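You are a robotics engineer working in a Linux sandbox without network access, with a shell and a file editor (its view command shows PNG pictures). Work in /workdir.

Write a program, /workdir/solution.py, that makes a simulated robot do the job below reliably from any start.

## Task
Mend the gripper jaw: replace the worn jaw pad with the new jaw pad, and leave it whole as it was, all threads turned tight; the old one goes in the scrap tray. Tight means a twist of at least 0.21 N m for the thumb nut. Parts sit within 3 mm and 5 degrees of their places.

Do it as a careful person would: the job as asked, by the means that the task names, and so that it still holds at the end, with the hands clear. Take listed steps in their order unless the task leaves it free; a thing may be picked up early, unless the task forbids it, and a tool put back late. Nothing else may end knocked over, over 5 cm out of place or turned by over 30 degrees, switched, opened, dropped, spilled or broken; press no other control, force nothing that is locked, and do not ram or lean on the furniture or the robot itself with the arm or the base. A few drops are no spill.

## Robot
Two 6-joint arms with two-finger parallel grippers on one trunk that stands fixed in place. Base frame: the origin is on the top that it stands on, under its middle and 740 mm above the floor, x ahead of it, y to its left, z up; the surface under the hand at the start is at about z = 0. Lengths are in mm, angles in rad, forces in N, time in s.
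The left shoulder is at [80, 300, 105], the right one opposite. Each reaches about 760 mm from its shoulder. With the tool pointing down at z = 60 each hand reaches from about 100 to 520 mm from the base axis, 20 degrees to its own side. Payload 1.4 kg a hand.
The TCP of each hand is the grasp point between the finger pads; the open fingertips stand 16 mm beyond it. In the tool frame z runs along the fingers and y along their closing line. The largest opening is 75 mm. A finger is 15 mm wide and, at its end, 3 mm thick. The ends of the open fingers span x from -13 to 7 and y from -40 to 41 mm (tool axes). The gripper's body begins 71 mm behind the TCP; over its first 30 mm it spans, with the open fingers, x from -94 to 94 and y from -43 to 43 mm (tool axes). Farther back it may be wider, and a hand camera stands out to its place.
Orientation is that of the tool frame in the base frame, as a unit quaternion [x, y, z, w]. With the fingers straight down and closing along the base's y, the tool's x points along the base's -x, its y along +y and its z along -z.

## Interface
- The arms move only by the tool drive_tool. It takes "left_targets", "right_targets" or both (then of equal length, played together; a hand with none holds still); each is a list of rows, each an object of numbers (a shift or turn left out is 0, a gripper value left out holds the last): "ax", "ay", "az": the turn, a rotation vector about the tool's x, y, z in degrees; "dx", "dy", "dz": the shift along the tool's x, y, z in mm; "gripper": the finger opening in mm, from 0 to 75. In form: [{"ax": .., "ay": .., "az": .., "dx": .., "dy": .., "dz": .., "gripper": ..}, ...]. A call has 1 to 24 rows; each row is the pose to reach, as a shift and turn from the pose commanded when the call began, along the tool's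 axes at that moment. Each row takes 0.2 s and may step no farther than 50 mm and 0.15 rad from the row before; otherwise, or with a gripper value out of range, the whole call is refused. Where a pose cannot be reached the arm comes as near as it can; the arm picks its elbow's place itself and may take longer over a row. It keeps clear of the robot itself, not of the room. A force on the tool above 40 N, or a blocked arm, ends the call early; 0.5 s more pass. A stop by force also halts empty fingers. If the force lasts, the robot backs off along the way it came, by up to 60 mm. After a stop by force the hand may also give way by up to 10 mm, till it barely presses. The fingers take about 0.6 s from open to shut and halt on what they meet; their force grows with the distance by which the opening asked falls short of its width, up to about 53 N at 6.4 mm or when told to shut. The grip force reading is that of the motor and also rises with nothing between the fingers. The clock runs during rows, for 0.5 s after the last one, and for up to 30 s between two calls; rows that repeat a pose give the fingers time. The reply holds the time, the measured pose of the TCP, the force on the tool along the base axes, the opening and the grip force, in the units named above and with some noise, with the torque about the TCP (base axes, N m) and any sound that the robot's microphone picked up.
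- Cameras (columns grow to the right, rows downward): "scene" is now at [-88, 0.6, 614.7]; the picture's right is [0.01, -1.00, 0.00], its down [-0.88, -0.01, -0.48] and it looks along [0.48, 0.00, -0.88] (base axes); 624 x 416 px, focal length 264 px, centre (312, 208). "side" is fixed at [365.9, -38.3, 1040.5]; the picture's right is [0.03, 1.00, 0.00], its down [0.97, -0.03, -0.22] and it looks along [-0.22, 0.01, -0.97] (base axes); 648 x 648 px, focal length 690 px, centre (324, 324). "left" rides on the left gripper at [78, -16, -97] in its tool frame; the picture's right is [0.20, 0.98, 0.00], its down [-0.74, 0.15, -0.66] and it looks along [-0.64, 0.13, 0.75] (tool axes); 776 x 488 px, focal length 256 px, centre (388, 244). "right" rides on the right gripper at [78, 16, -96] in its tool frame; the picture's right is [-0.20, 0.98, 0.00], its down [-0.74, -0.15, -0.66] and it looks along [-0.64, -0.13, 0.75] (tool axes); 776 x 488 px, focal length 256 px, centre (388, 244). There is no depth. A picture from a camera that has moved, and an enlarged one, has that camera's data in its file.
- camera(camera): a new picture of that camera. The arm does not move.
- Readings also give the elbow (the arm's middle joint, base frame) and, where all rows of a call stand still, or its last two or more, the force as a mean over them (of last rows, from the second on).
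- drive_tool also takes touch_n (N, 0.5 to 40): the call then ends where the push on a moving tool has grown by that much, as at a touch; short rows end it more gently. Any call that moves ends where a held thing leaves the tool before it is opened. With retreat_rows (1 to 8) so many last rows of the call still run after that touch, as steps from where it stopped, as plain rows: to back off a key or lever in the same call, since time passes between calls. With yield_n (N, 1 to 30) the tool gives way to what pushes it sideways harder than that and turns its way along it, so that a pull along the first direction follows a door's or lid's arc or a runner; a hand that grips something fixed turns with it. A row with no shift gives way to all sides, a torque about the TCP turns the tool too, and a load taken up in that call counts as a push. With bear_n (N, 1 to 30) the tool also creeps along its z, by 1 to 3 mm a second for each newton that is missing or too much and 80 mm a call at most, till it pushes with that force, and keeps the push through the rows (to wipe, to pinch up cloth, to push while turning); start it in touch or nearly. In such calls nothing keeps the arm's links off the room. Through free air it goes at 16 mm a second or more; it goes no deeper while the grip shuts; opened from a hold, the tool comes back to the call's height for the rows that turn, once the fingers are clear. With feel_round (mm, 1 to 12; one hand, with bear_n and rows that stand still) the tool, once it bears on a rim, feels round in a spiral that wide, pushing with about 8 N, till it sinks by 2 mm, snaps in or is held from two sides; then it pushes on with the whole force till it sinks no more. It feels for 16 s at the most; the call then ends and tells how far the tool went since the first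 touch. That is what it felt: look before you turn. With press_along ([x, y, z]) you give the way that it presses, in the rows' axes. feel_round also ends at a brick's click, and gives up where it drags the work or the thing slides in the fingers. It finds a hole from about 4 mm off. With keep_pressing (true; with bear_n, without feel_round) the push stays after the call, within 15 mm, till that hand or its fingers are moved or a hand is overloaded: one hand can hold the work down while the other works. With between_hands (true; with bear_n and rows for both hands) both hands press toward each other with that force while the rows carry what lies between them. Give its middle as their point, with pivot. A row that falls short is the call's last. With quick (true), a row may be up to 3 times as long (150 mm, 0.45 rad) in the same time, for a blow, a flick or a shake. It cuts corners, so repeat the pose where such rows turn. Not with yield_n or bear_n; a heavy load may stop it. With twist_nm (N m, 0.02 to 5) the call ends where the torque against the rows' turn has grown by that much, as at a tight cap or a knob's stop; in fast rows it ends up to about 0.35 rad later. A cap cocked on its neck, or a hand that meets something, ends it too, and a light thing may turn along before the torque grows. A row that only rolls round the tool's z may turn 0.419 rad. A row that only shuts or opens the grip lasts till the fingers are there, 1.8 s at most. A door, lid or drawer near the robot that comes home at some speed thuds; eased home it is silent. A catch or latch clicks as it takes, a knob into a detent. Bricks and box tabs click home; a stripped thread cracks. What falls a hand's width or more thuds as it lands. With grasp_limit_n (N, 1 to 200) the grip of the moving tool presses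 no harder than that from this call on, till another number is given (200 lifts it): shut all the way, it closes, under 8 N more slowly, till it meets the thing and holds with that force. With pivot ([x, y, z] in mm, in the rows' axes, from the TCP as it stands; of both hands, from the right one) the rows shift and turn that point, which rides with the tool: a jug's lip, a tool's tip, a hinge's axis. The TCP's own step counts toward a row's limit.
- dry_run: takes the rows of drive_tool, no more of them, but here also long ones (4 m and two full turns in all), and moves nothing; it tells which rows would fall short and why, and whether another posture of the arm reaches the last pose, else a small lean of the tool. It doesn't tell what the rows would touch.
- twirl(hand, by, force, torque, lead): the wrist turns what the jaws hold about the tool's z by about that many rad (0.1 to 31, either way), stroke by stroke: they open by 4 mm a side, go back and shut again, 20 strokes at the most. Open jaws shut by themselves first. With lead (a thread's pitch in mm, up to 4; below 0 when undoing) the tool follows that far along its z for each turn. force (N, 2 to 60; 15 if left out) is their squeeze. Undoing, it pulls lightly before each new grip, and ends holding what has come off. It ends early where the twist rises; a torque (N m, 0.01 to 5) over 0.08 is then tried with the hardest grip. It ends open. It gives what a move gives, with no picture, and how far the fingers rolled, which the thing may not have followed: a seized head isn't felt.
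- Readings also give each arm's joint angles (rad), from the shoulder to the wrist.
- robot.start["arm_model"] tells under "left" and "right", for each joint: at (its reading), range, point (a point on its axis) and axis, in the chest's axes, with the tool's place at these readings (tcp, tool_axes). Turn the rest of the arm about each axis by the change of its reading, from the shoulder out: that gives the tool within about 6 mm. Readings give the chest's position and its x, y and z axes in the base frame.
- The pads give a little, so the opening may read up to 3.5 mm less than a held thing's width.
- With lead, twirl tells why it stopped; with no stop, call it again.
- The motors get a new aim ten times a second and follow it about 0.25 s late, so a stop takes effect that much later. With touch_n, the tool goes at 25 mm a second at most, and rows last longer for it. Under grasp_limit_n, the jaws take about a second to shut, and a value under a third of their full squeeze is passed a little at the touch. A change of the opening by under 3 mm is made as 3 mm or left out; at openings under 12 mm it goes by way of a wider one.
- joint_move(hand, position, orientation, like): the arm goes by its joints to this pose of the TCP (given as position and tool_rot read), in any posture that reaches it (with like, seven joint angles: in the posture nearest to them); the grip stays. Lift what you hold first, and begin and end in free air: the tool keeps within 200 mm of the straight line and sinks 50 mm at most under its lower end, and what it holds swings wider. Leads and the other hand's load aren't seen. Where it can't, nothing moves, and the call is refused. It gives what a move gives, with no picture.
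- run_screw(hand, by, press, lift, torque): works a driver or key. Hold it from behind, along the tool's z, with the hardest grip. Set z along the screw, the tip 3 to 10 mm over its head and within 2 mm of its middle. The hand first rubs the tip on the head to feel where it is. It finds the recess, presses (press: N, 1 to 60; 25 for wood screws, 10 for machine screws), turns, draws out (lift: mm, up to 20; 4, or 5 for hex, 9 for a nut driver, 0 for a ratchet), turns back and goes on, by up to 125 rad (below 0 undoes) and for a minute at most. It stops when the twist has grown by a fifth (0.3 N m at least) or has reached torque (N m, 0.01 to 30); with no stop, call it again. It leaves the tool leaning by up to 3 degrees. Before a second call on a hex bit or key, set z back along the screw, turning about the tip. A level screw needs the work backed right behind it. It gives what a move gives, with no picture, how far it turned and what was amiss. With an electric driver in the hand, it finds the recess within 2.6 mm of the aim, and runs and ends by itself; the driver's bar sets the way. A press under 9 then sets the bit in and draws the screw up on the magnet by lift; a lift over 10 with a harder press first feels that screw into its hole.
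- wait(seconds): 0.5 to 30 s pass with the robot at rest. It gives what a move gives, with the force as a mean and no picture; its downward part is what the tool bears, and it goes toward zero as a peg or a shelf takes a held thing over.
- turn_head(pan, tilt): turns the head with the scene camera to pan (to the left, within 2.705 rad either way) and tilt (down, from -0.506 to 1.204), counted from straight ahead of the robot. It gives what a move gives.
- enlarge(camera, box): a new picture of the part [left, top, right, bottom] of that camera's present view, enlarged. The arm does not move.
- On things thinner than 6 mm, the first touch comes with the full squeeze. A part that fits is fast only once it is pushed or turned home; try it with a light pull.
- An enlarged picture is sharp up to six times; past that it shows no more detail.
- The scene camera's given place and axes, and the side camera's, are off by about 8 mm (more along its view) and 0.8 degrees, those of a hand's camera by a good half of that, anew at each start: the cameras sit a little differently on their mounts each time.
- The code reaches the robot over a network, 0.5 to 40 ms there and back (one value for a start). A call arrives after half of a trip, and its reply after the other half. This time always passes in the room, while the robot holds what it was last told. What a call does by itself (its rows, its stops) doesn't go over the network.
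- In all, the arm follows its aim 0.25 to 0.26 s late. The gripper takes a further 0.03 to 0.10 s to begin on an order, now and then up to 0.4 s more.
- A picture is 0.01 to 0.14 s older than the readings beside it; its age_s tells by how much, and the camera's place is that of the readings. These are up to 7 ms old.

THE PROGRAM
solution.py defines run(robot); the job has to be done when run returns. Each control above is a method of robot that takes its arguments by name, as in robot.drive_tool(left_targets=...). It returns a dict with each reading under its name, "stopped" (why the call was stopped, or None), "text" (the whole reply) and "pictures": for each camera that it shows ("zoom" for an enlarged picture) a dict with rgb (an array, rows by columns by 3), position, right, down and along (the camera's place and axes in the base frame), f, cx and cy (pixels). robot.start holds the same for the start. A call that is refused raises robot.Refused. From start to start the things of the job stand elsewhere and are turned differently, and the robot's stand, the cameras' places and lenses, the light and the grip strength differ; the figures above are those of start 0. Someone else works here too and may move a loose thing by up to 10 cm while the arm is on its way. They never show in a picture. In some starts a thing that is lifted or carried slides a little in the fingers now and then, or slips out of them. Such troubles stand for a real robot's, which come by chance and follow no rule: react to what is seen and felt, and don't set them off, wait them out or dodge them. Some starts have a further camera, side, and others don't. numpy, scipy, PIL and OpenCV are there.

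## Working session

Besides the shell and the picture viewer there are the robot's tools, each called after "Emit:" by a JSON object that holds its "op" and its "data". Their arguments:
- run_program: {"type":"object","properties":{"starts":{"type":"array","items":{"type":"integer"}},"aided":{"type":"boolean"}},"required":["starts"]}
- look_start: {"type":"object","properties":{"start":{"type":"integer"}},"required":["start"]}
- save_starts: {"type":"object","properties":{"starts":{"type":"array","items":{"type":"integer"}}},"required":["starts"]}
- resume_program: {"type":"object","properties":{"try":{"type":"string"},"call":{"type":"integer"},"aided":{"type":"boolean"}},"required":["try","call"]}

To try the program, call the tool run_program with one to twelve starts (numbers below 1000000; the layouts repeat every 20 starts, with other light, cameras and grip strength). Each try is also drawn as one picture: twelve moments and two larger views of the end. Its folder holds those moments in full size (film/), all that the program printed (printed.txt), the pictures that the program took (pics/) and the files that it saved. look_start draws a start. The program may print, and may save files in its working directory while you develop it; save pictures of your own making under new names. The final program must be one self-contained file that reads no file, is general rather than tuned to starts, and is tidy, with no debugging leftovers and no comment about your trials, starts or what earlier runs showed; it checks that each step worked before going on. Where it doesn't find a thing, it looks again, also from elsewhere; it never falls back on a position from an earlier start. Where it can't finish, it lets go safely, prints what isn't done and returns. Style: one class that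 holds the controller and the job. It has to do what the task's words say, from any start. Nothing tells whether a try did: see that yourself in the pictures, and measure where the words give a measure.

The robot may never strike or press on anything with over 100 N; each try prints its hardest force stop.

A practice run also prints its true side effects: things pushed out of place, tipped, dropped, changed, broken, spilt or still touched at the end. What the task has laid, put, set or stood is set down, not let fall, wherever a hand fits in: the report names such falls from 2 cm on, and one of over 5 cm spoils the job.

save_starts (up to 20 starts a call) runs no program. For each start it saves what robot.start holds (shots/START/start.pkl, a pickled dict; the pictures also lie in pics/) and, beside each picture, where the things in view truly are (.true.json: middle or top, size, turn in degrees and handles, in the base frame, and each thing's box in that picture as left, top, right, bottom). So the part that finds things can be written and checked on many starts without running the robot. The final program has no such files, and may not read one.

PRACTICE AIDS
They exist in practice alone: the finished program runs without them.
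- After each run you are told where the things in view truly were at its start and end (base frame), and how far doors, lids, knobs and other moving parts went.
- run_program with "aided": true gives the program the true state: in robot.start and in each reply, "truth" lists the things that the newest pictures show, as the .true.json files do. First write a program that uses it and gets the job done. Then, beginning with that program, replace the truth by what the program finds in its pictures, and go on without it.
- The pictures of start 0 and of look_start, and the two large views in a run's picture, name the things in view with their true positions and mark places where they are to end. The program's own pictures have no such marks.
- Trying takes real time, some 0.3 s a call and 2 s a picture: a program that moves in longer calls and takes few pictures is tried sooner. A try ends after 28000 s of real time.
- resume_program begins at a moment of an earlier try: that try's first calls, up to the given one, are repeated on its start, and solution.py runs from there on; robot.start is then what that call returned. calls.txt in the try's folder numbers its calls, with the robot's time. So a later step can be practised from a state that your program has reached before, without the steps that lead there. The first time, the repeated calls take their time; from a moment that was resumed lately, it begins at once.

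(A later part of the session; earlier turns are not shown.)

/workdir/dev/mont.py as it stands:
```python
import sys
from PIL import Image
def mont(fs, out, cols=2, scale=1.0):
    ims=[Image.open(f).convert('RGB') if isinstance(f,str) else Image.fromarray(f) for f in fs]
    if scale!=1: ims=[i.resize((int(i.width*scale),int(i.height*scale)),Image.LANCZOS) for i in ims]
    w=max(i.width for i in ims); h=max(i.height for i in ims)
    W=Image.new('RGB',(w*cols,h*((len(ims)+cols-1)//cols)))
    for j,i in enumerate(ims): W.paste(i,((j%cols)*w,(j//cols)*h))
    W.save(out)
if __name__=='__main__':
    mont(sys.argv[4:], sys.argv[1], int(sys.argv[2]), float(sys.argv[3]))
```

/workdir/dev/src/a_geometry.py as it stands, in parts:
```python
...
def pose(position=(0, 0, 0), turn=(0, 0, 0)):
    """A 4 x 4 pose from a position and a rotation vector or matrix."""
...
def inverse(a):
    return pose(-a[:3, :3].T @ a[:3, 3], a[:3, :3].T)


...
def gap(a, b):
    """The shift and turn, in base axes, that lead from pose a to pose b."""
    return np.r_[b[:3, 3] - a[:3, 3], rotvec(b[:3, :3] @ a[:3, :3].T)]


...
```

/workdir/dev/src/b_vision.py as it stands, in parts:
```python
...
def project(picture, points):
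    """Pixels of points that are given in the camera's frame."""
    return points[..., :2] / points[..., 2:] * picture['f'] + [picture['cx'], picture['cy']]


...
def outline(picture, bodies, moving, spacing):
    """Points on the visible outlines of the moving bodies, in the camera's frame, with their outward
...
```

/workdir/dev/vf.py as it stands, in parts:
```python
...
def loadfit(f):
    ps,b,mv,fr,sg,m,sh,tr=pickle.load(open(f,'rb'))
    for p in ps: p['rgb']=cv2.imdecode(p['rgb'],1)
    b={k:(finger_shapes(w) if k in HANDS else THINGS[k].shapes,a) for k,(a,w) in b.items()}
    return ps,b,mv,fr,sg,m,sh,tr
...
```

```bash
cd /workdir/runs; sed -n '/#### off_left/,/#### off_right/p' 012_start9/log.txt | cut -c1-230 | sed 's/^ *//; s/ sd \[[^]]*\]//' | tail -n 62
```

```text
233 t299 stroke<unscrew<run r x24  at [305.37  37.08  67.59] yaw -30 F [0.8, 3.0, 2.4] M [0.07, 0.13, -0.06] w 26.7 
234 t300 grip<roll_back<unscrew r x1 {'grasp_limit_n': 200, 'g': 46} at [305.38  36.08  66.58] yaw -29 F [-0.4, 1.7, 1.5] M [0.01, 0.09, -0.04] w 45.8 
235 t302 roll_back<unscrew<run r x10  at [293.27  34.1   60.74] yaw 137 F [1.8, 3.7, 1.3] M [0.06, 0.0, 0.02] w 45.8 
[237] fit fixture share 0.93 moved [ 0.44 -0.12  0.31] [-0.04 -0.23  0.02]
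[237] fit right nut share 0.86 moved [-0.22 -0.75  0.01] [0.74 0.39 0.  ] centre [304.9   34.5   58.54] tilt [ 0.39 -0.74] yaw -0.1 TRUE ([300.0, 30.0, 59.0], 164.0, 0)
238 t303 line<settle<embrace r x1  at [305.49  32.03  66.81] yaw 137 F [-2.7, -3.1, -1.6] M [0.07, 0.01, 0.03] w 45.8 
239 t304 line<settle<embrace r x1  at [307.72  34.6   66.62] yaw 137 F [3.8, 5.6, 1.7] M [-0.07, 0.0, -0.08] w 45.8 
240 t305 line<settle<embrace r x1  at [304.67  34.5   64.81] yaw 137 F [3.8, 3.9, 2.4] M [-0.04, 0.04, 0.06] w 45.8 
[242] fit fixture share 0.88 moved [-2.09  1.82  0.23] [0.1  0.1  0.24]
[242] fit right nut share 0.85 moved [-0.22 -0.63  0.05] [0.73 0.36 0.  ] centre [304.89  34.62  58.6 ] tilt [ 0.36 -0.73] yaw -0.1 TRUE ([300.0, 30.0, 59.0], 164.0, 0)
243 t306 line<settle<embrace r x1  at [305.34  34.37  64.78] yaw 137 F [2.0, 0.8, 0.5] M [-0.02, 0.01, 0.01] w 45.8 
244 t306 line<settle<embrace r x1  at [304.49  35.79  65.94] yaw 137 F [1.8, 2.7, 1.2] M [-0.01, 0.03, 0.01] w 45.8 
245 t308 grip<unscrew<run r x1 {'grasp_limit_n': 35, 'g': 0} at [304.28  35.31  66.37] yaw 137 F [-0.9, -1.9, -0.3] M [0.09, -0.03, 0.03] w 27.1 
246 t313 stroke<unscrew<run r x24  at [307.32  36.    68.77] yaw -30 F [1.5, 1.6, 2.1] M [0.22, -0.1, -0.07] w 27.1 
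247 t314 grip<roll_back<unscrew r x1 {'grasp_limit_n': 200, 'g': 46} at [306.97  35.52  68.77] yaw -30 F [0.9, 0.5, 0.9] M [-0.05, 0.0, -0.03] w 46.2 
248 t317 roll_back<unscrew<run r x10  at [294.31  32.37  63.83] yaw 137 F [4.1, 4.7, 1.6] M [-0.12, 0.02, 0.08] w 46.2 
[250] fit fixture share 0.91 moved [ 1.5  -1.01  0.49] [ 0.16  0.02 -0.19]
[250] fit right nut share 0.80 moved [-0.12 -0.75 -0.05] [0.75 0.33 0.  ] centre [304.99  34.49  59.23] tilt [ 0.33 -0.75] yaw -0.1 TRUE ([300.0, 30.0, 60.0], -5.0, 0)
251 t318 line<settle<embrace r x1  at [304.86  36.22  70.39] yaw 137 F [-5.0, -4.3, -2.3] M [0.01, 0.02, -0.08] w 46.2 
252 t319 line<settle<embrace r x1  at [305.22  35.35  67.29] yaw 137 F [1.9, 3.4, 0.4] M [-0.01, 0.05, -0.01] w 46.2 
[254] fit fixture share 0.89 moved [ 0.15 -0.55 -0.9 ] [-0.26  0.13 -0.05]
[254] fit right nut share 0.82 moved [-0.16 -0.81 -0.17] [ 0.77  0.38 -0.  ] centre [304.96  34.42  59.06] tilt [ 0.38 -0.77] yaw -0.1 TRUE ([300.0, 30.0, 60.0], -5.0, 0)
255 t320 line<settle<embrace r x1  at [305.21  35.14  66.81] yaw 137 F [3.2, 5.1, 1.4] M [0.01, 0.11, -0.02] w 46.2 
256 t321 grip<unscrew<run r x1 {'grasp_limit_n': 35, 'g': 0} at [304.99  34.75  65.7 ] yaw 137 F [-0.3, 0.8, 0.4] M [-0.01, 0.01, -0.07] w 26.9 
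257 t326 stroke<unscrew<run r x24  at [305.57  35.75  67.72] yaw -29 F [-2.9, -4.9, 0.2] M [0.1, -0.04, -0.08] w 26.9 
258 t327 grip<roll_back<unscrew r x1 {'grasp_limit_n': 200, 'g': 46} at [305.63  35.63  67.91] yaw -30 F [-0.3, -1.2, -0.6] M [0.0, 0.03, -0.02] w 46.0 
259 t330 roll_back<unscrew<run r x10  at [295.3   31.16  61.43] yaw 137 F [4.9, 6.0, 0.9] M [-0.11, 0.01, 0.06] w 46.0 
[261] fit fixture share 0.91 moved [-0.11  0.22  0.61] [ 0.27 -0.15 -0.06]
[261] fit right nut share 0.75 moved [-0.24 -0.71  0.23] [0.6  0.14 0.  ] centre [304.83  34.56  59.96] tilt [ 0.14 -0.6 ] yaw -0.1 TRUE ([300.0, 30.0, 61.0], -175.0, 0)
262 t331 line<settle<embrace r x1  at [304.51  33.58  70.59] yaw 137 F [4.8, 4.5, 1.9] M [-0.02, 0.1, 0.01] w 46.0 
263 t332 line<settle<embrace r x1  at [304.69  34.56  67.58] yaw 137 F [-0.8, -1.6, -0.2] M [0.0, 0.0, -0.01] w 46.0 
[265] fit fixture share 0.88 moved [ 0.27 -0.08 -0.76] [-0.26  0.12  0.12]
[265] fit right nut share 0.84 moved [-0.16 -0.69 -0.12] [0.65 0.34 0.  ] centre [304.95  34.57  59.84] tilt [ 0.34 -0.65] yaw -0.1 TRUE ([300.0, 30.0, 61.0], -175.0, 0)
266 t333 line<settle<embrace r x1  at [304.36  35.13  68.25] yaw 137 F [-1.5, -0.7, -0.1] M [-0.01, -0.01, 0.0] w 46.0 
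267 t334 grip<unscrew<run r x1 {'grasp_limit_n': 35, 'g': 0} at [304.46  35.06  68.29] yaw 137 F [-2.0, -1.6, 0.1] M [0.03, -0.09, 0.0] w 26.7 
268 t340 stroke<unscrew<run r x24  at [305.95  36.68  70.11] yaw -30 F [-0.9, -0.6, 0.6] M [0.23, -0.13, -0.08] w 26.7 
269 t340 grip<roll_back<unscrew r x1 {'grasp_limit_n': 200, 'g': 46} at [305.63  35.47  67.37] yaw -29 F [0.3, 0.8, 0.1] M [-0.02, 0.01, -0.05] w 45.5 
270 t343 roll_back<unscrew<run r x10  at [295.2   31.8   61.25] yaw 137 F [3.0, 3.9, 0.5] M [0.04, 0.04, 0.07] w 45.5 
[272] fit fixture share 0.90 moved [-0.57  0.18  0.43] [ 0.05 -0.14  0.03]
[272] fit right nut share 0.84 moved [-0.28 -0.65  0.17] [0.56 0.25 0.  ] centre [304.81  34.64  60.68] tilt [ 0.25 -0.56] yaw -0.1 TRUE ([300.0, 30.0, 61.0], 16.0, 0)
273 t344 line<settle<embrace r x1  at [304.94  35.19  69.3 ] yaw 137 F [-2.0, -1.4, -0.8] M [0.03, 0.0, 0.03] w 45.5 
[275] fit fixture share 0.88 moved [ 0.29 -0.4  -0.63] [-0.2   0.05 -0.05]
[275] fit right nut share 0.81 moved [-0.16 -0.82 -0.3 ] [0.64 0.3  0.  ] centre [304.94  34.44  60.39] tilt [ 0.3  -0.64] yaw -0.1 TRUE ([300.0, 30.0, 61.0], 16.0, 0)
276 t345 line<settle<embrace r x1  at [305.93  35.37  70.42] yaw 137 F [-1.0, 0.4, 1.3] M [0.0, 0.04, -0.03] w 45.5 
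277 t346 line<settle<embrace r x1  at [305.24  35.87  69.96] yaw 137 F [0.3, 0.7, 0.4] M [0.02, 0.0, 0.01] w 45.5 
278 t346 line<settle<embrace r x1  at [305.07  34.61  67.85] yaw 137 F [-0.3, -0.7, 0.6] M [-0.01, 0.04, 0.01] w 45.5 
279 t348 grip<unscrew<run r x1 {'grasp_limit_n': 35, 'g': 0} at [305.56  34.09  67.57] yaw 137 F [-0.2, 1.4, 0.8] M [-0.09, 0.04, -0.05] w 27.1 
280 t353 stroke<unscrew<run r x24  at [304.68  37.03  69.38] yaw -29 F [-2.3, -3.9, 0.4] M [0.09, -0.05, -0.06] w 27.1 
281 t355 line<unscrew<run r x6 {'touch_n': 9} at [304.8   37.36  69.82] yaw -30 F [-0.9, 1.0, 0.7] M [0.1, -0.08, -0.01] w 27.1 stopped in row 6 (right hand): the force on the tool changed by as much as was asked; the commanded po
282 t356 line<unscrew<run r x1  at [304.88  37.54  70.06] yaw -29 F [3.0, 6.6, 2.1] M [-0.18, 0.23, -0.07] w 27.1 
283 t357 grip<roll_back<unscrew r x1 {'grasp_limit_n': 200, 'g': 46} at [304.47  37.05  69.79] yaw -29 F [1.0, 1.1, 0.7] M [0.03, 0.01, -0.02] w 46.2 
284 t359 roll_back<unscrew<run r x10  at [295.02  31.87  64.24] yaw 138 F [3.9, 4.7, 1.4] M [-0.04, 0.07, 0.07] w 46.2 
[286] fit fixture share 0.92 moved [ 0.29 -0.06  0.72] [ 0.26 -0.04  0.02]
[286] fit right nut share 0.79 moved [-0.01 -0.65  0.19] [0.73 0.19 0.  ] centre [305.07  34.6   61.26] tilt [ 0.19 -0.73] yaw -0.1 TRUE ([300.0, 30.0, 62.0], -158.0, 0)
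287 t360 line<settle<embrace r x1  at [303.42  34.19  71.88] yaw 137 F [-3.7, -2.3, -1.3] M [0.01, -0.02, 0.01] w 46.2 
288 t361 line<settle<embrace r x1  at [304.91  35.12  68.55] yaw 137 F [-0.7, -1.6, -0.6] M [0.01, -0.02, 0.01] w 46.2 
[290] fit fixture share 0.88 moved [-0.2   0.14 -0.8 ] [-0.13  0.13 -0.02]
[290] fit right nut share 0.83 moved [-0.12 -0.82 -0.21] [ 0.69  0.3  -0.  ] centre [304.98  34.43  61.04] tilt [ 0.3  -0.69] yaw -0.1 TRUE ([300.0, 30.0, 62.0], -158.0, 0)
291 t363 grip<unscrew<run r x1 {'grasp_limit_n': 35, 'g': 0} at [304.63  34.68  69.8 ] yaw 137 F [1.1, 0.4, -0.6] M [0.26, -0.15, -0.03] w 27.1 
292 t368 stroke<unscrew<run r x24  at [305.67  36.16  71.14] yaw -29 F [-2.3, -3.9, -0.1] M [0.08, -0.06, -0.07] w 27.1 
293 t370 line<unscrew<run r x6 {'touch_n': 9} at [305.06  34.58  77.89] yaw -29 F [-0.5, -0.5, -3.3] M [0.09, -0.01, -0.04] w 27.1 
#### off_right at call 293
```

```bash
cd /workdir/dev; python vf.py 012_start9 0.9 2 345:0w 349:0w 359:0w 368 012_start0/391:0w 012_start0/391; grep -m1 "^281 " ../runs/012_start9/calls.txt | cut -c1-600; grep -c . ../runs/012_start9/calls.txt; sed -n '/#### scrap/,$p' ../runs/012_start0/log.txt | cut -c1-250 | sed 's/^ *//' | tail -n 32
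```

```text
281 355.1 s drive_tool
392
[364] fit new pad share 1.00 moved [-0.67 -4.01 -2.77] [ 0.62 -0.56 -0.29] sd [0.07 0.17 0.36] centre [248.38 300.49   8.58] tilt [-0.09 -0.54] yaw 34.7 TRUE ([252.0, 298.0, 13.0], -57.0, 0)
365 t459 line<settle<pick l x2 {'touch_n': 20} at [247.15 299.67  37.81] yaw 124 F [0.3, 0.6, 0.5] M [-0.03, 0.04, 0.01] w 52.5 
[367] fit fixture share 0.18 moved [-0.3   0.28 -0.37] [ 0.14  0.   -0.1 ] sd [1.84 2.59 1.92]
[367] fit fixture share 0.20 moved [-0.29  0.31 -0.4 ] [ 0.16  0.04 -0.11] sd [3.55 5.14 3.78]
[367] fit new pad share 0.99 moved [-0.39 -0.38  0.67] [ 0.19 -0.23 -0.1 ] sd [0.06 0.14 0.25] centre [247.94 300.07   9.25] tilt [-0.33 -0.73] yaw 34.6 TRUE ([252.0, 298.0, 13.0], -57.0, 0)
368 t460 line<settle<pick l x1 {'touch_n': 20} at [248.37 300.21  19.16] yaw 125 F [0.4, 0.0, 1.9] M [0.02, 0.05, 0.04] w 52.5 
[370] fit fixture share 0.00 moved [0. 0. 0.] [0. 0. 0.] sd [2.55 2.81 2.34]
[370] fit fixture share 0.00 moved [0. 0. 0.] [0. 0. 0.] sd [5.09 5.62 4.67]
[370] fit new pad share 0.97 moved [0.08 0.42 0.44] [ 0.02 -0.39  0.18] sd [0.06 0.13 0.22] centre [247.93 300.48   9.69] tilt [-0.71 -0.76] yaw 34.8 TRUE ([252.0, 298.0, 13.0], -57.0, 0)
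371 t462 grip<pick<run l x1 {'grasp_limit_n': 35, 'g': 0} at [247.45 300.95  18.46] yaw 125 F [-4.8, 0.8, 0.8] M [0.07, -0.03, 0.09] w 28.5 
pick True
372 t463 line<rise<bring l x3  at [247.23 300.03  83.29] yaw 125 F [-2.4, 0.6, -3.3] M [-0.01, -0.07, 0.01] w 28.5 
373 t464 line<rise<bring l x1  at [247.45 300.55  87.94] yaw 125 F [2.5, -0.9, 0.1] M [-0.01, -0.01, 0.0] w 28.5 
[375] fit fixture share 0.84 moved [-0.29  0.06 -0.35] [ 0.13  0.08 -0.09] sd [1.63 2.19 2.01]
[375] fit new pad share 0.88 moved [ 0.68 -0.44 -2.63] [-2.32 -1.68 -0.17] sd [0.08 0.14 0.26] centre [248.51 300.02  76.75] tilt [-2.37  1.84] yaw 34.9 TRUE ([251.0, 297.0, 83.0], -56.0, 0)
376 t465 line<rise<cruise l x1  at [246.42 300.89  91.76] yaw 125 F [-0.3, -0.8, -2.4] M [0.01, -0.05, -0.02] w 28.5 
377 t468 cruise<bring<run l x13  at [251.44 -25.92  92.93] yaw 92 F [-1.0, 1.1, -1.8] M [-0.04, 0.02, -0.01] w 28.5 
[379] fit fixture share 0.99 moved [-0.5  -1.05 -0.08] [-0.26  0.42 -0.06] sd [0.35 0.35 0.34]
[379] fit new pad share 0.88 moved [0.38 0.02 0.14] [-0.03 -0.04 -0.1 ] sd [0.09 0.13 0.26] centre [252.47 -25.06  81.76] tilt [-0.46  0.07] yaw 1.6 TRUE ([248.0, -30.0, 84.0], -90.0, 3)
380 t469 line<settle<hover l x2  at [251.71 -23.23  64.07] yaw 91 F [-0.9, 4.0, -1.6] M [-0.05, 0.01, 0.0] w 28.5 
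381 t470 line<settle<hover l x1  at [254.08 -25.09  62.25] yaw 91 F [-1.5, 2.7, -0.4] M [0.02, 0.0, 0.06] w 28.5 
382 t470 line<settle<hover l x1  at [252.94 -23.63  61.02] yaw 92 F [0.7, -0.6, -1.7] M [-0.08, 0.02, -0.01] w 28.5 
383 t471 line<settle<hover l x1  at [255.17 -24.12  62.71] yaw 92 F [-1.1, 1.2, -1.6] M [0.01, 0.01, 0.02] w 28.5 
[385] fit fixture share 0.97 moved [1.29 0.89 0.05] [-0.07  0.14  0.14] sd [0.16 0.21 0.2 ]
[385] fit new pad share 0.81 moved [ 0.21 -0.04 -0.09] [-0.03 -0.05 -0.16] sd [0.09 0.15 0.27] centre [254.09 -25.2   51.3 ] tilt [ 0.08 -0.08] yaw 1.4 TRUE ([250.0, -30.0, 54.0], -90.0, 3)
386 t472 line<settle<hover l x1  at [254.43 -25.07  63.49] yaw 92 F [3.1, -8.4, 0.1] M [0.05, 0.0, 0.05] w 28.5 
387 t473 line<settle<hover l x1  at [252.32 -22.61  62.25] yaw 91 F [0.5, -2.3, -0.4] M [0.01, 0.02, -0.01] w 28.5 
388 t474 line<settle<hover l x1  at [254.4  -24.58  64.  ] yaw 92 F [0.3, -1.8, -1.4] M [0.03, 0.0, 0.02] w 28.5 
389 t474 line<settle<hover l x1  at [252.49 -24.18  63.78] yaw 91 F [-1.8, 2.5, -2.4] M [-0.05, -0.01, -0.04] w 28.5 
[391] fit fixture share 0.97 moved [-1.6  -0.43  0.15] [-0.13  0.1  -0.26] sd [0.16 0.22 0.2 ]
[391] fit new pad share 0.81 moved [ 0.25  0.04 -0.02] [-0.06 -0.05 -0.16] sd [0.09 0.15 0.27] centre [254.31 -23.88  52.2 ] tilt [-0.12 -0.05] yaw 1.3 TRUE ([250.0, -29.0, 55.0], -90.0, 3)
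#### pad_over at call 391
```

View /tmp/a.png

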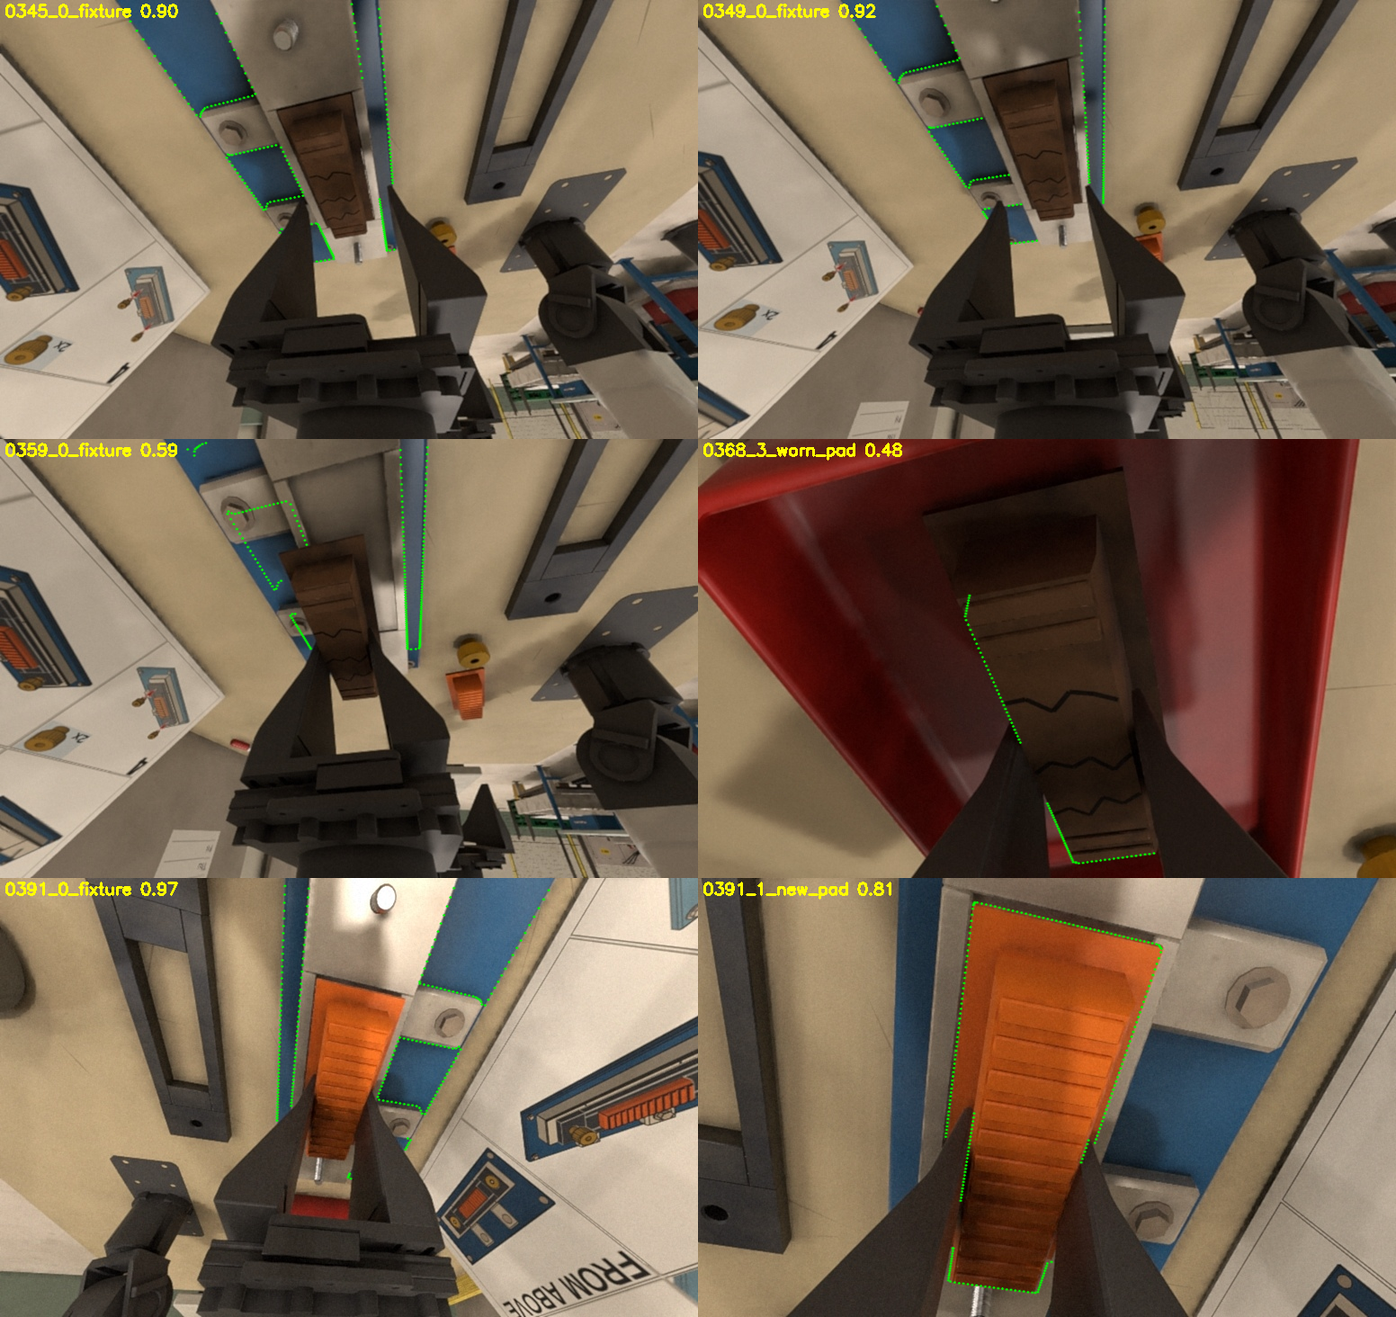

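```bash
cd /workdir/dev; cat > t4.py <<'E'
from vf import *
ims=[]
for f in ('fit_0370_2_new_pad','fit_0375_1_new_pad','fit_0391_1_new_pad'):
    ps,b,mv,fr,sg,m,sh,tr=loadfit(f'/workdir/runs/012_start0/{f}.pkl')
    b={k:(s,m@x if k in mv else x) for k,(s,x) in b.items()}
    print(gap(pose(),inverse(b['left'][1])@b['new pad'][1]), (inverse(b['left'][1])@b['new pad'][1])[:3,2])
    p=ps[1]; im=cv2.resize(p['rgb'],None,fx=2,fy=2,interpolation=cv2.INTER_CUBIC)
    for mv,col in ((['new pad'],(0,255,0)),(['left'],(0,255,255))):
        X,n,c=outline(p,b,mv,6)
        for u in project(p,X)*2: cv2.circle(im,tuple(((u-.5)*16).astype(int)),14,col,-1,cv2.LINE_AA,4)
    ims.append(im[:,480:1120].copy())
mont(ims,'/tmp/a.png',3,1)
E
python t4.py
```

```text
[ 0.49 -0.29 22.47  2.22  2.22 -0.01] [-0. -0. -1.]
[-1.57  0.27 24.39  2.19  2.2   0.06] [ 0.05 -0.   -1.  ]
[-1.57  0.25 24.37  2.19  2.2   0.06] [ 0.06 -0.   -1.  ]
```

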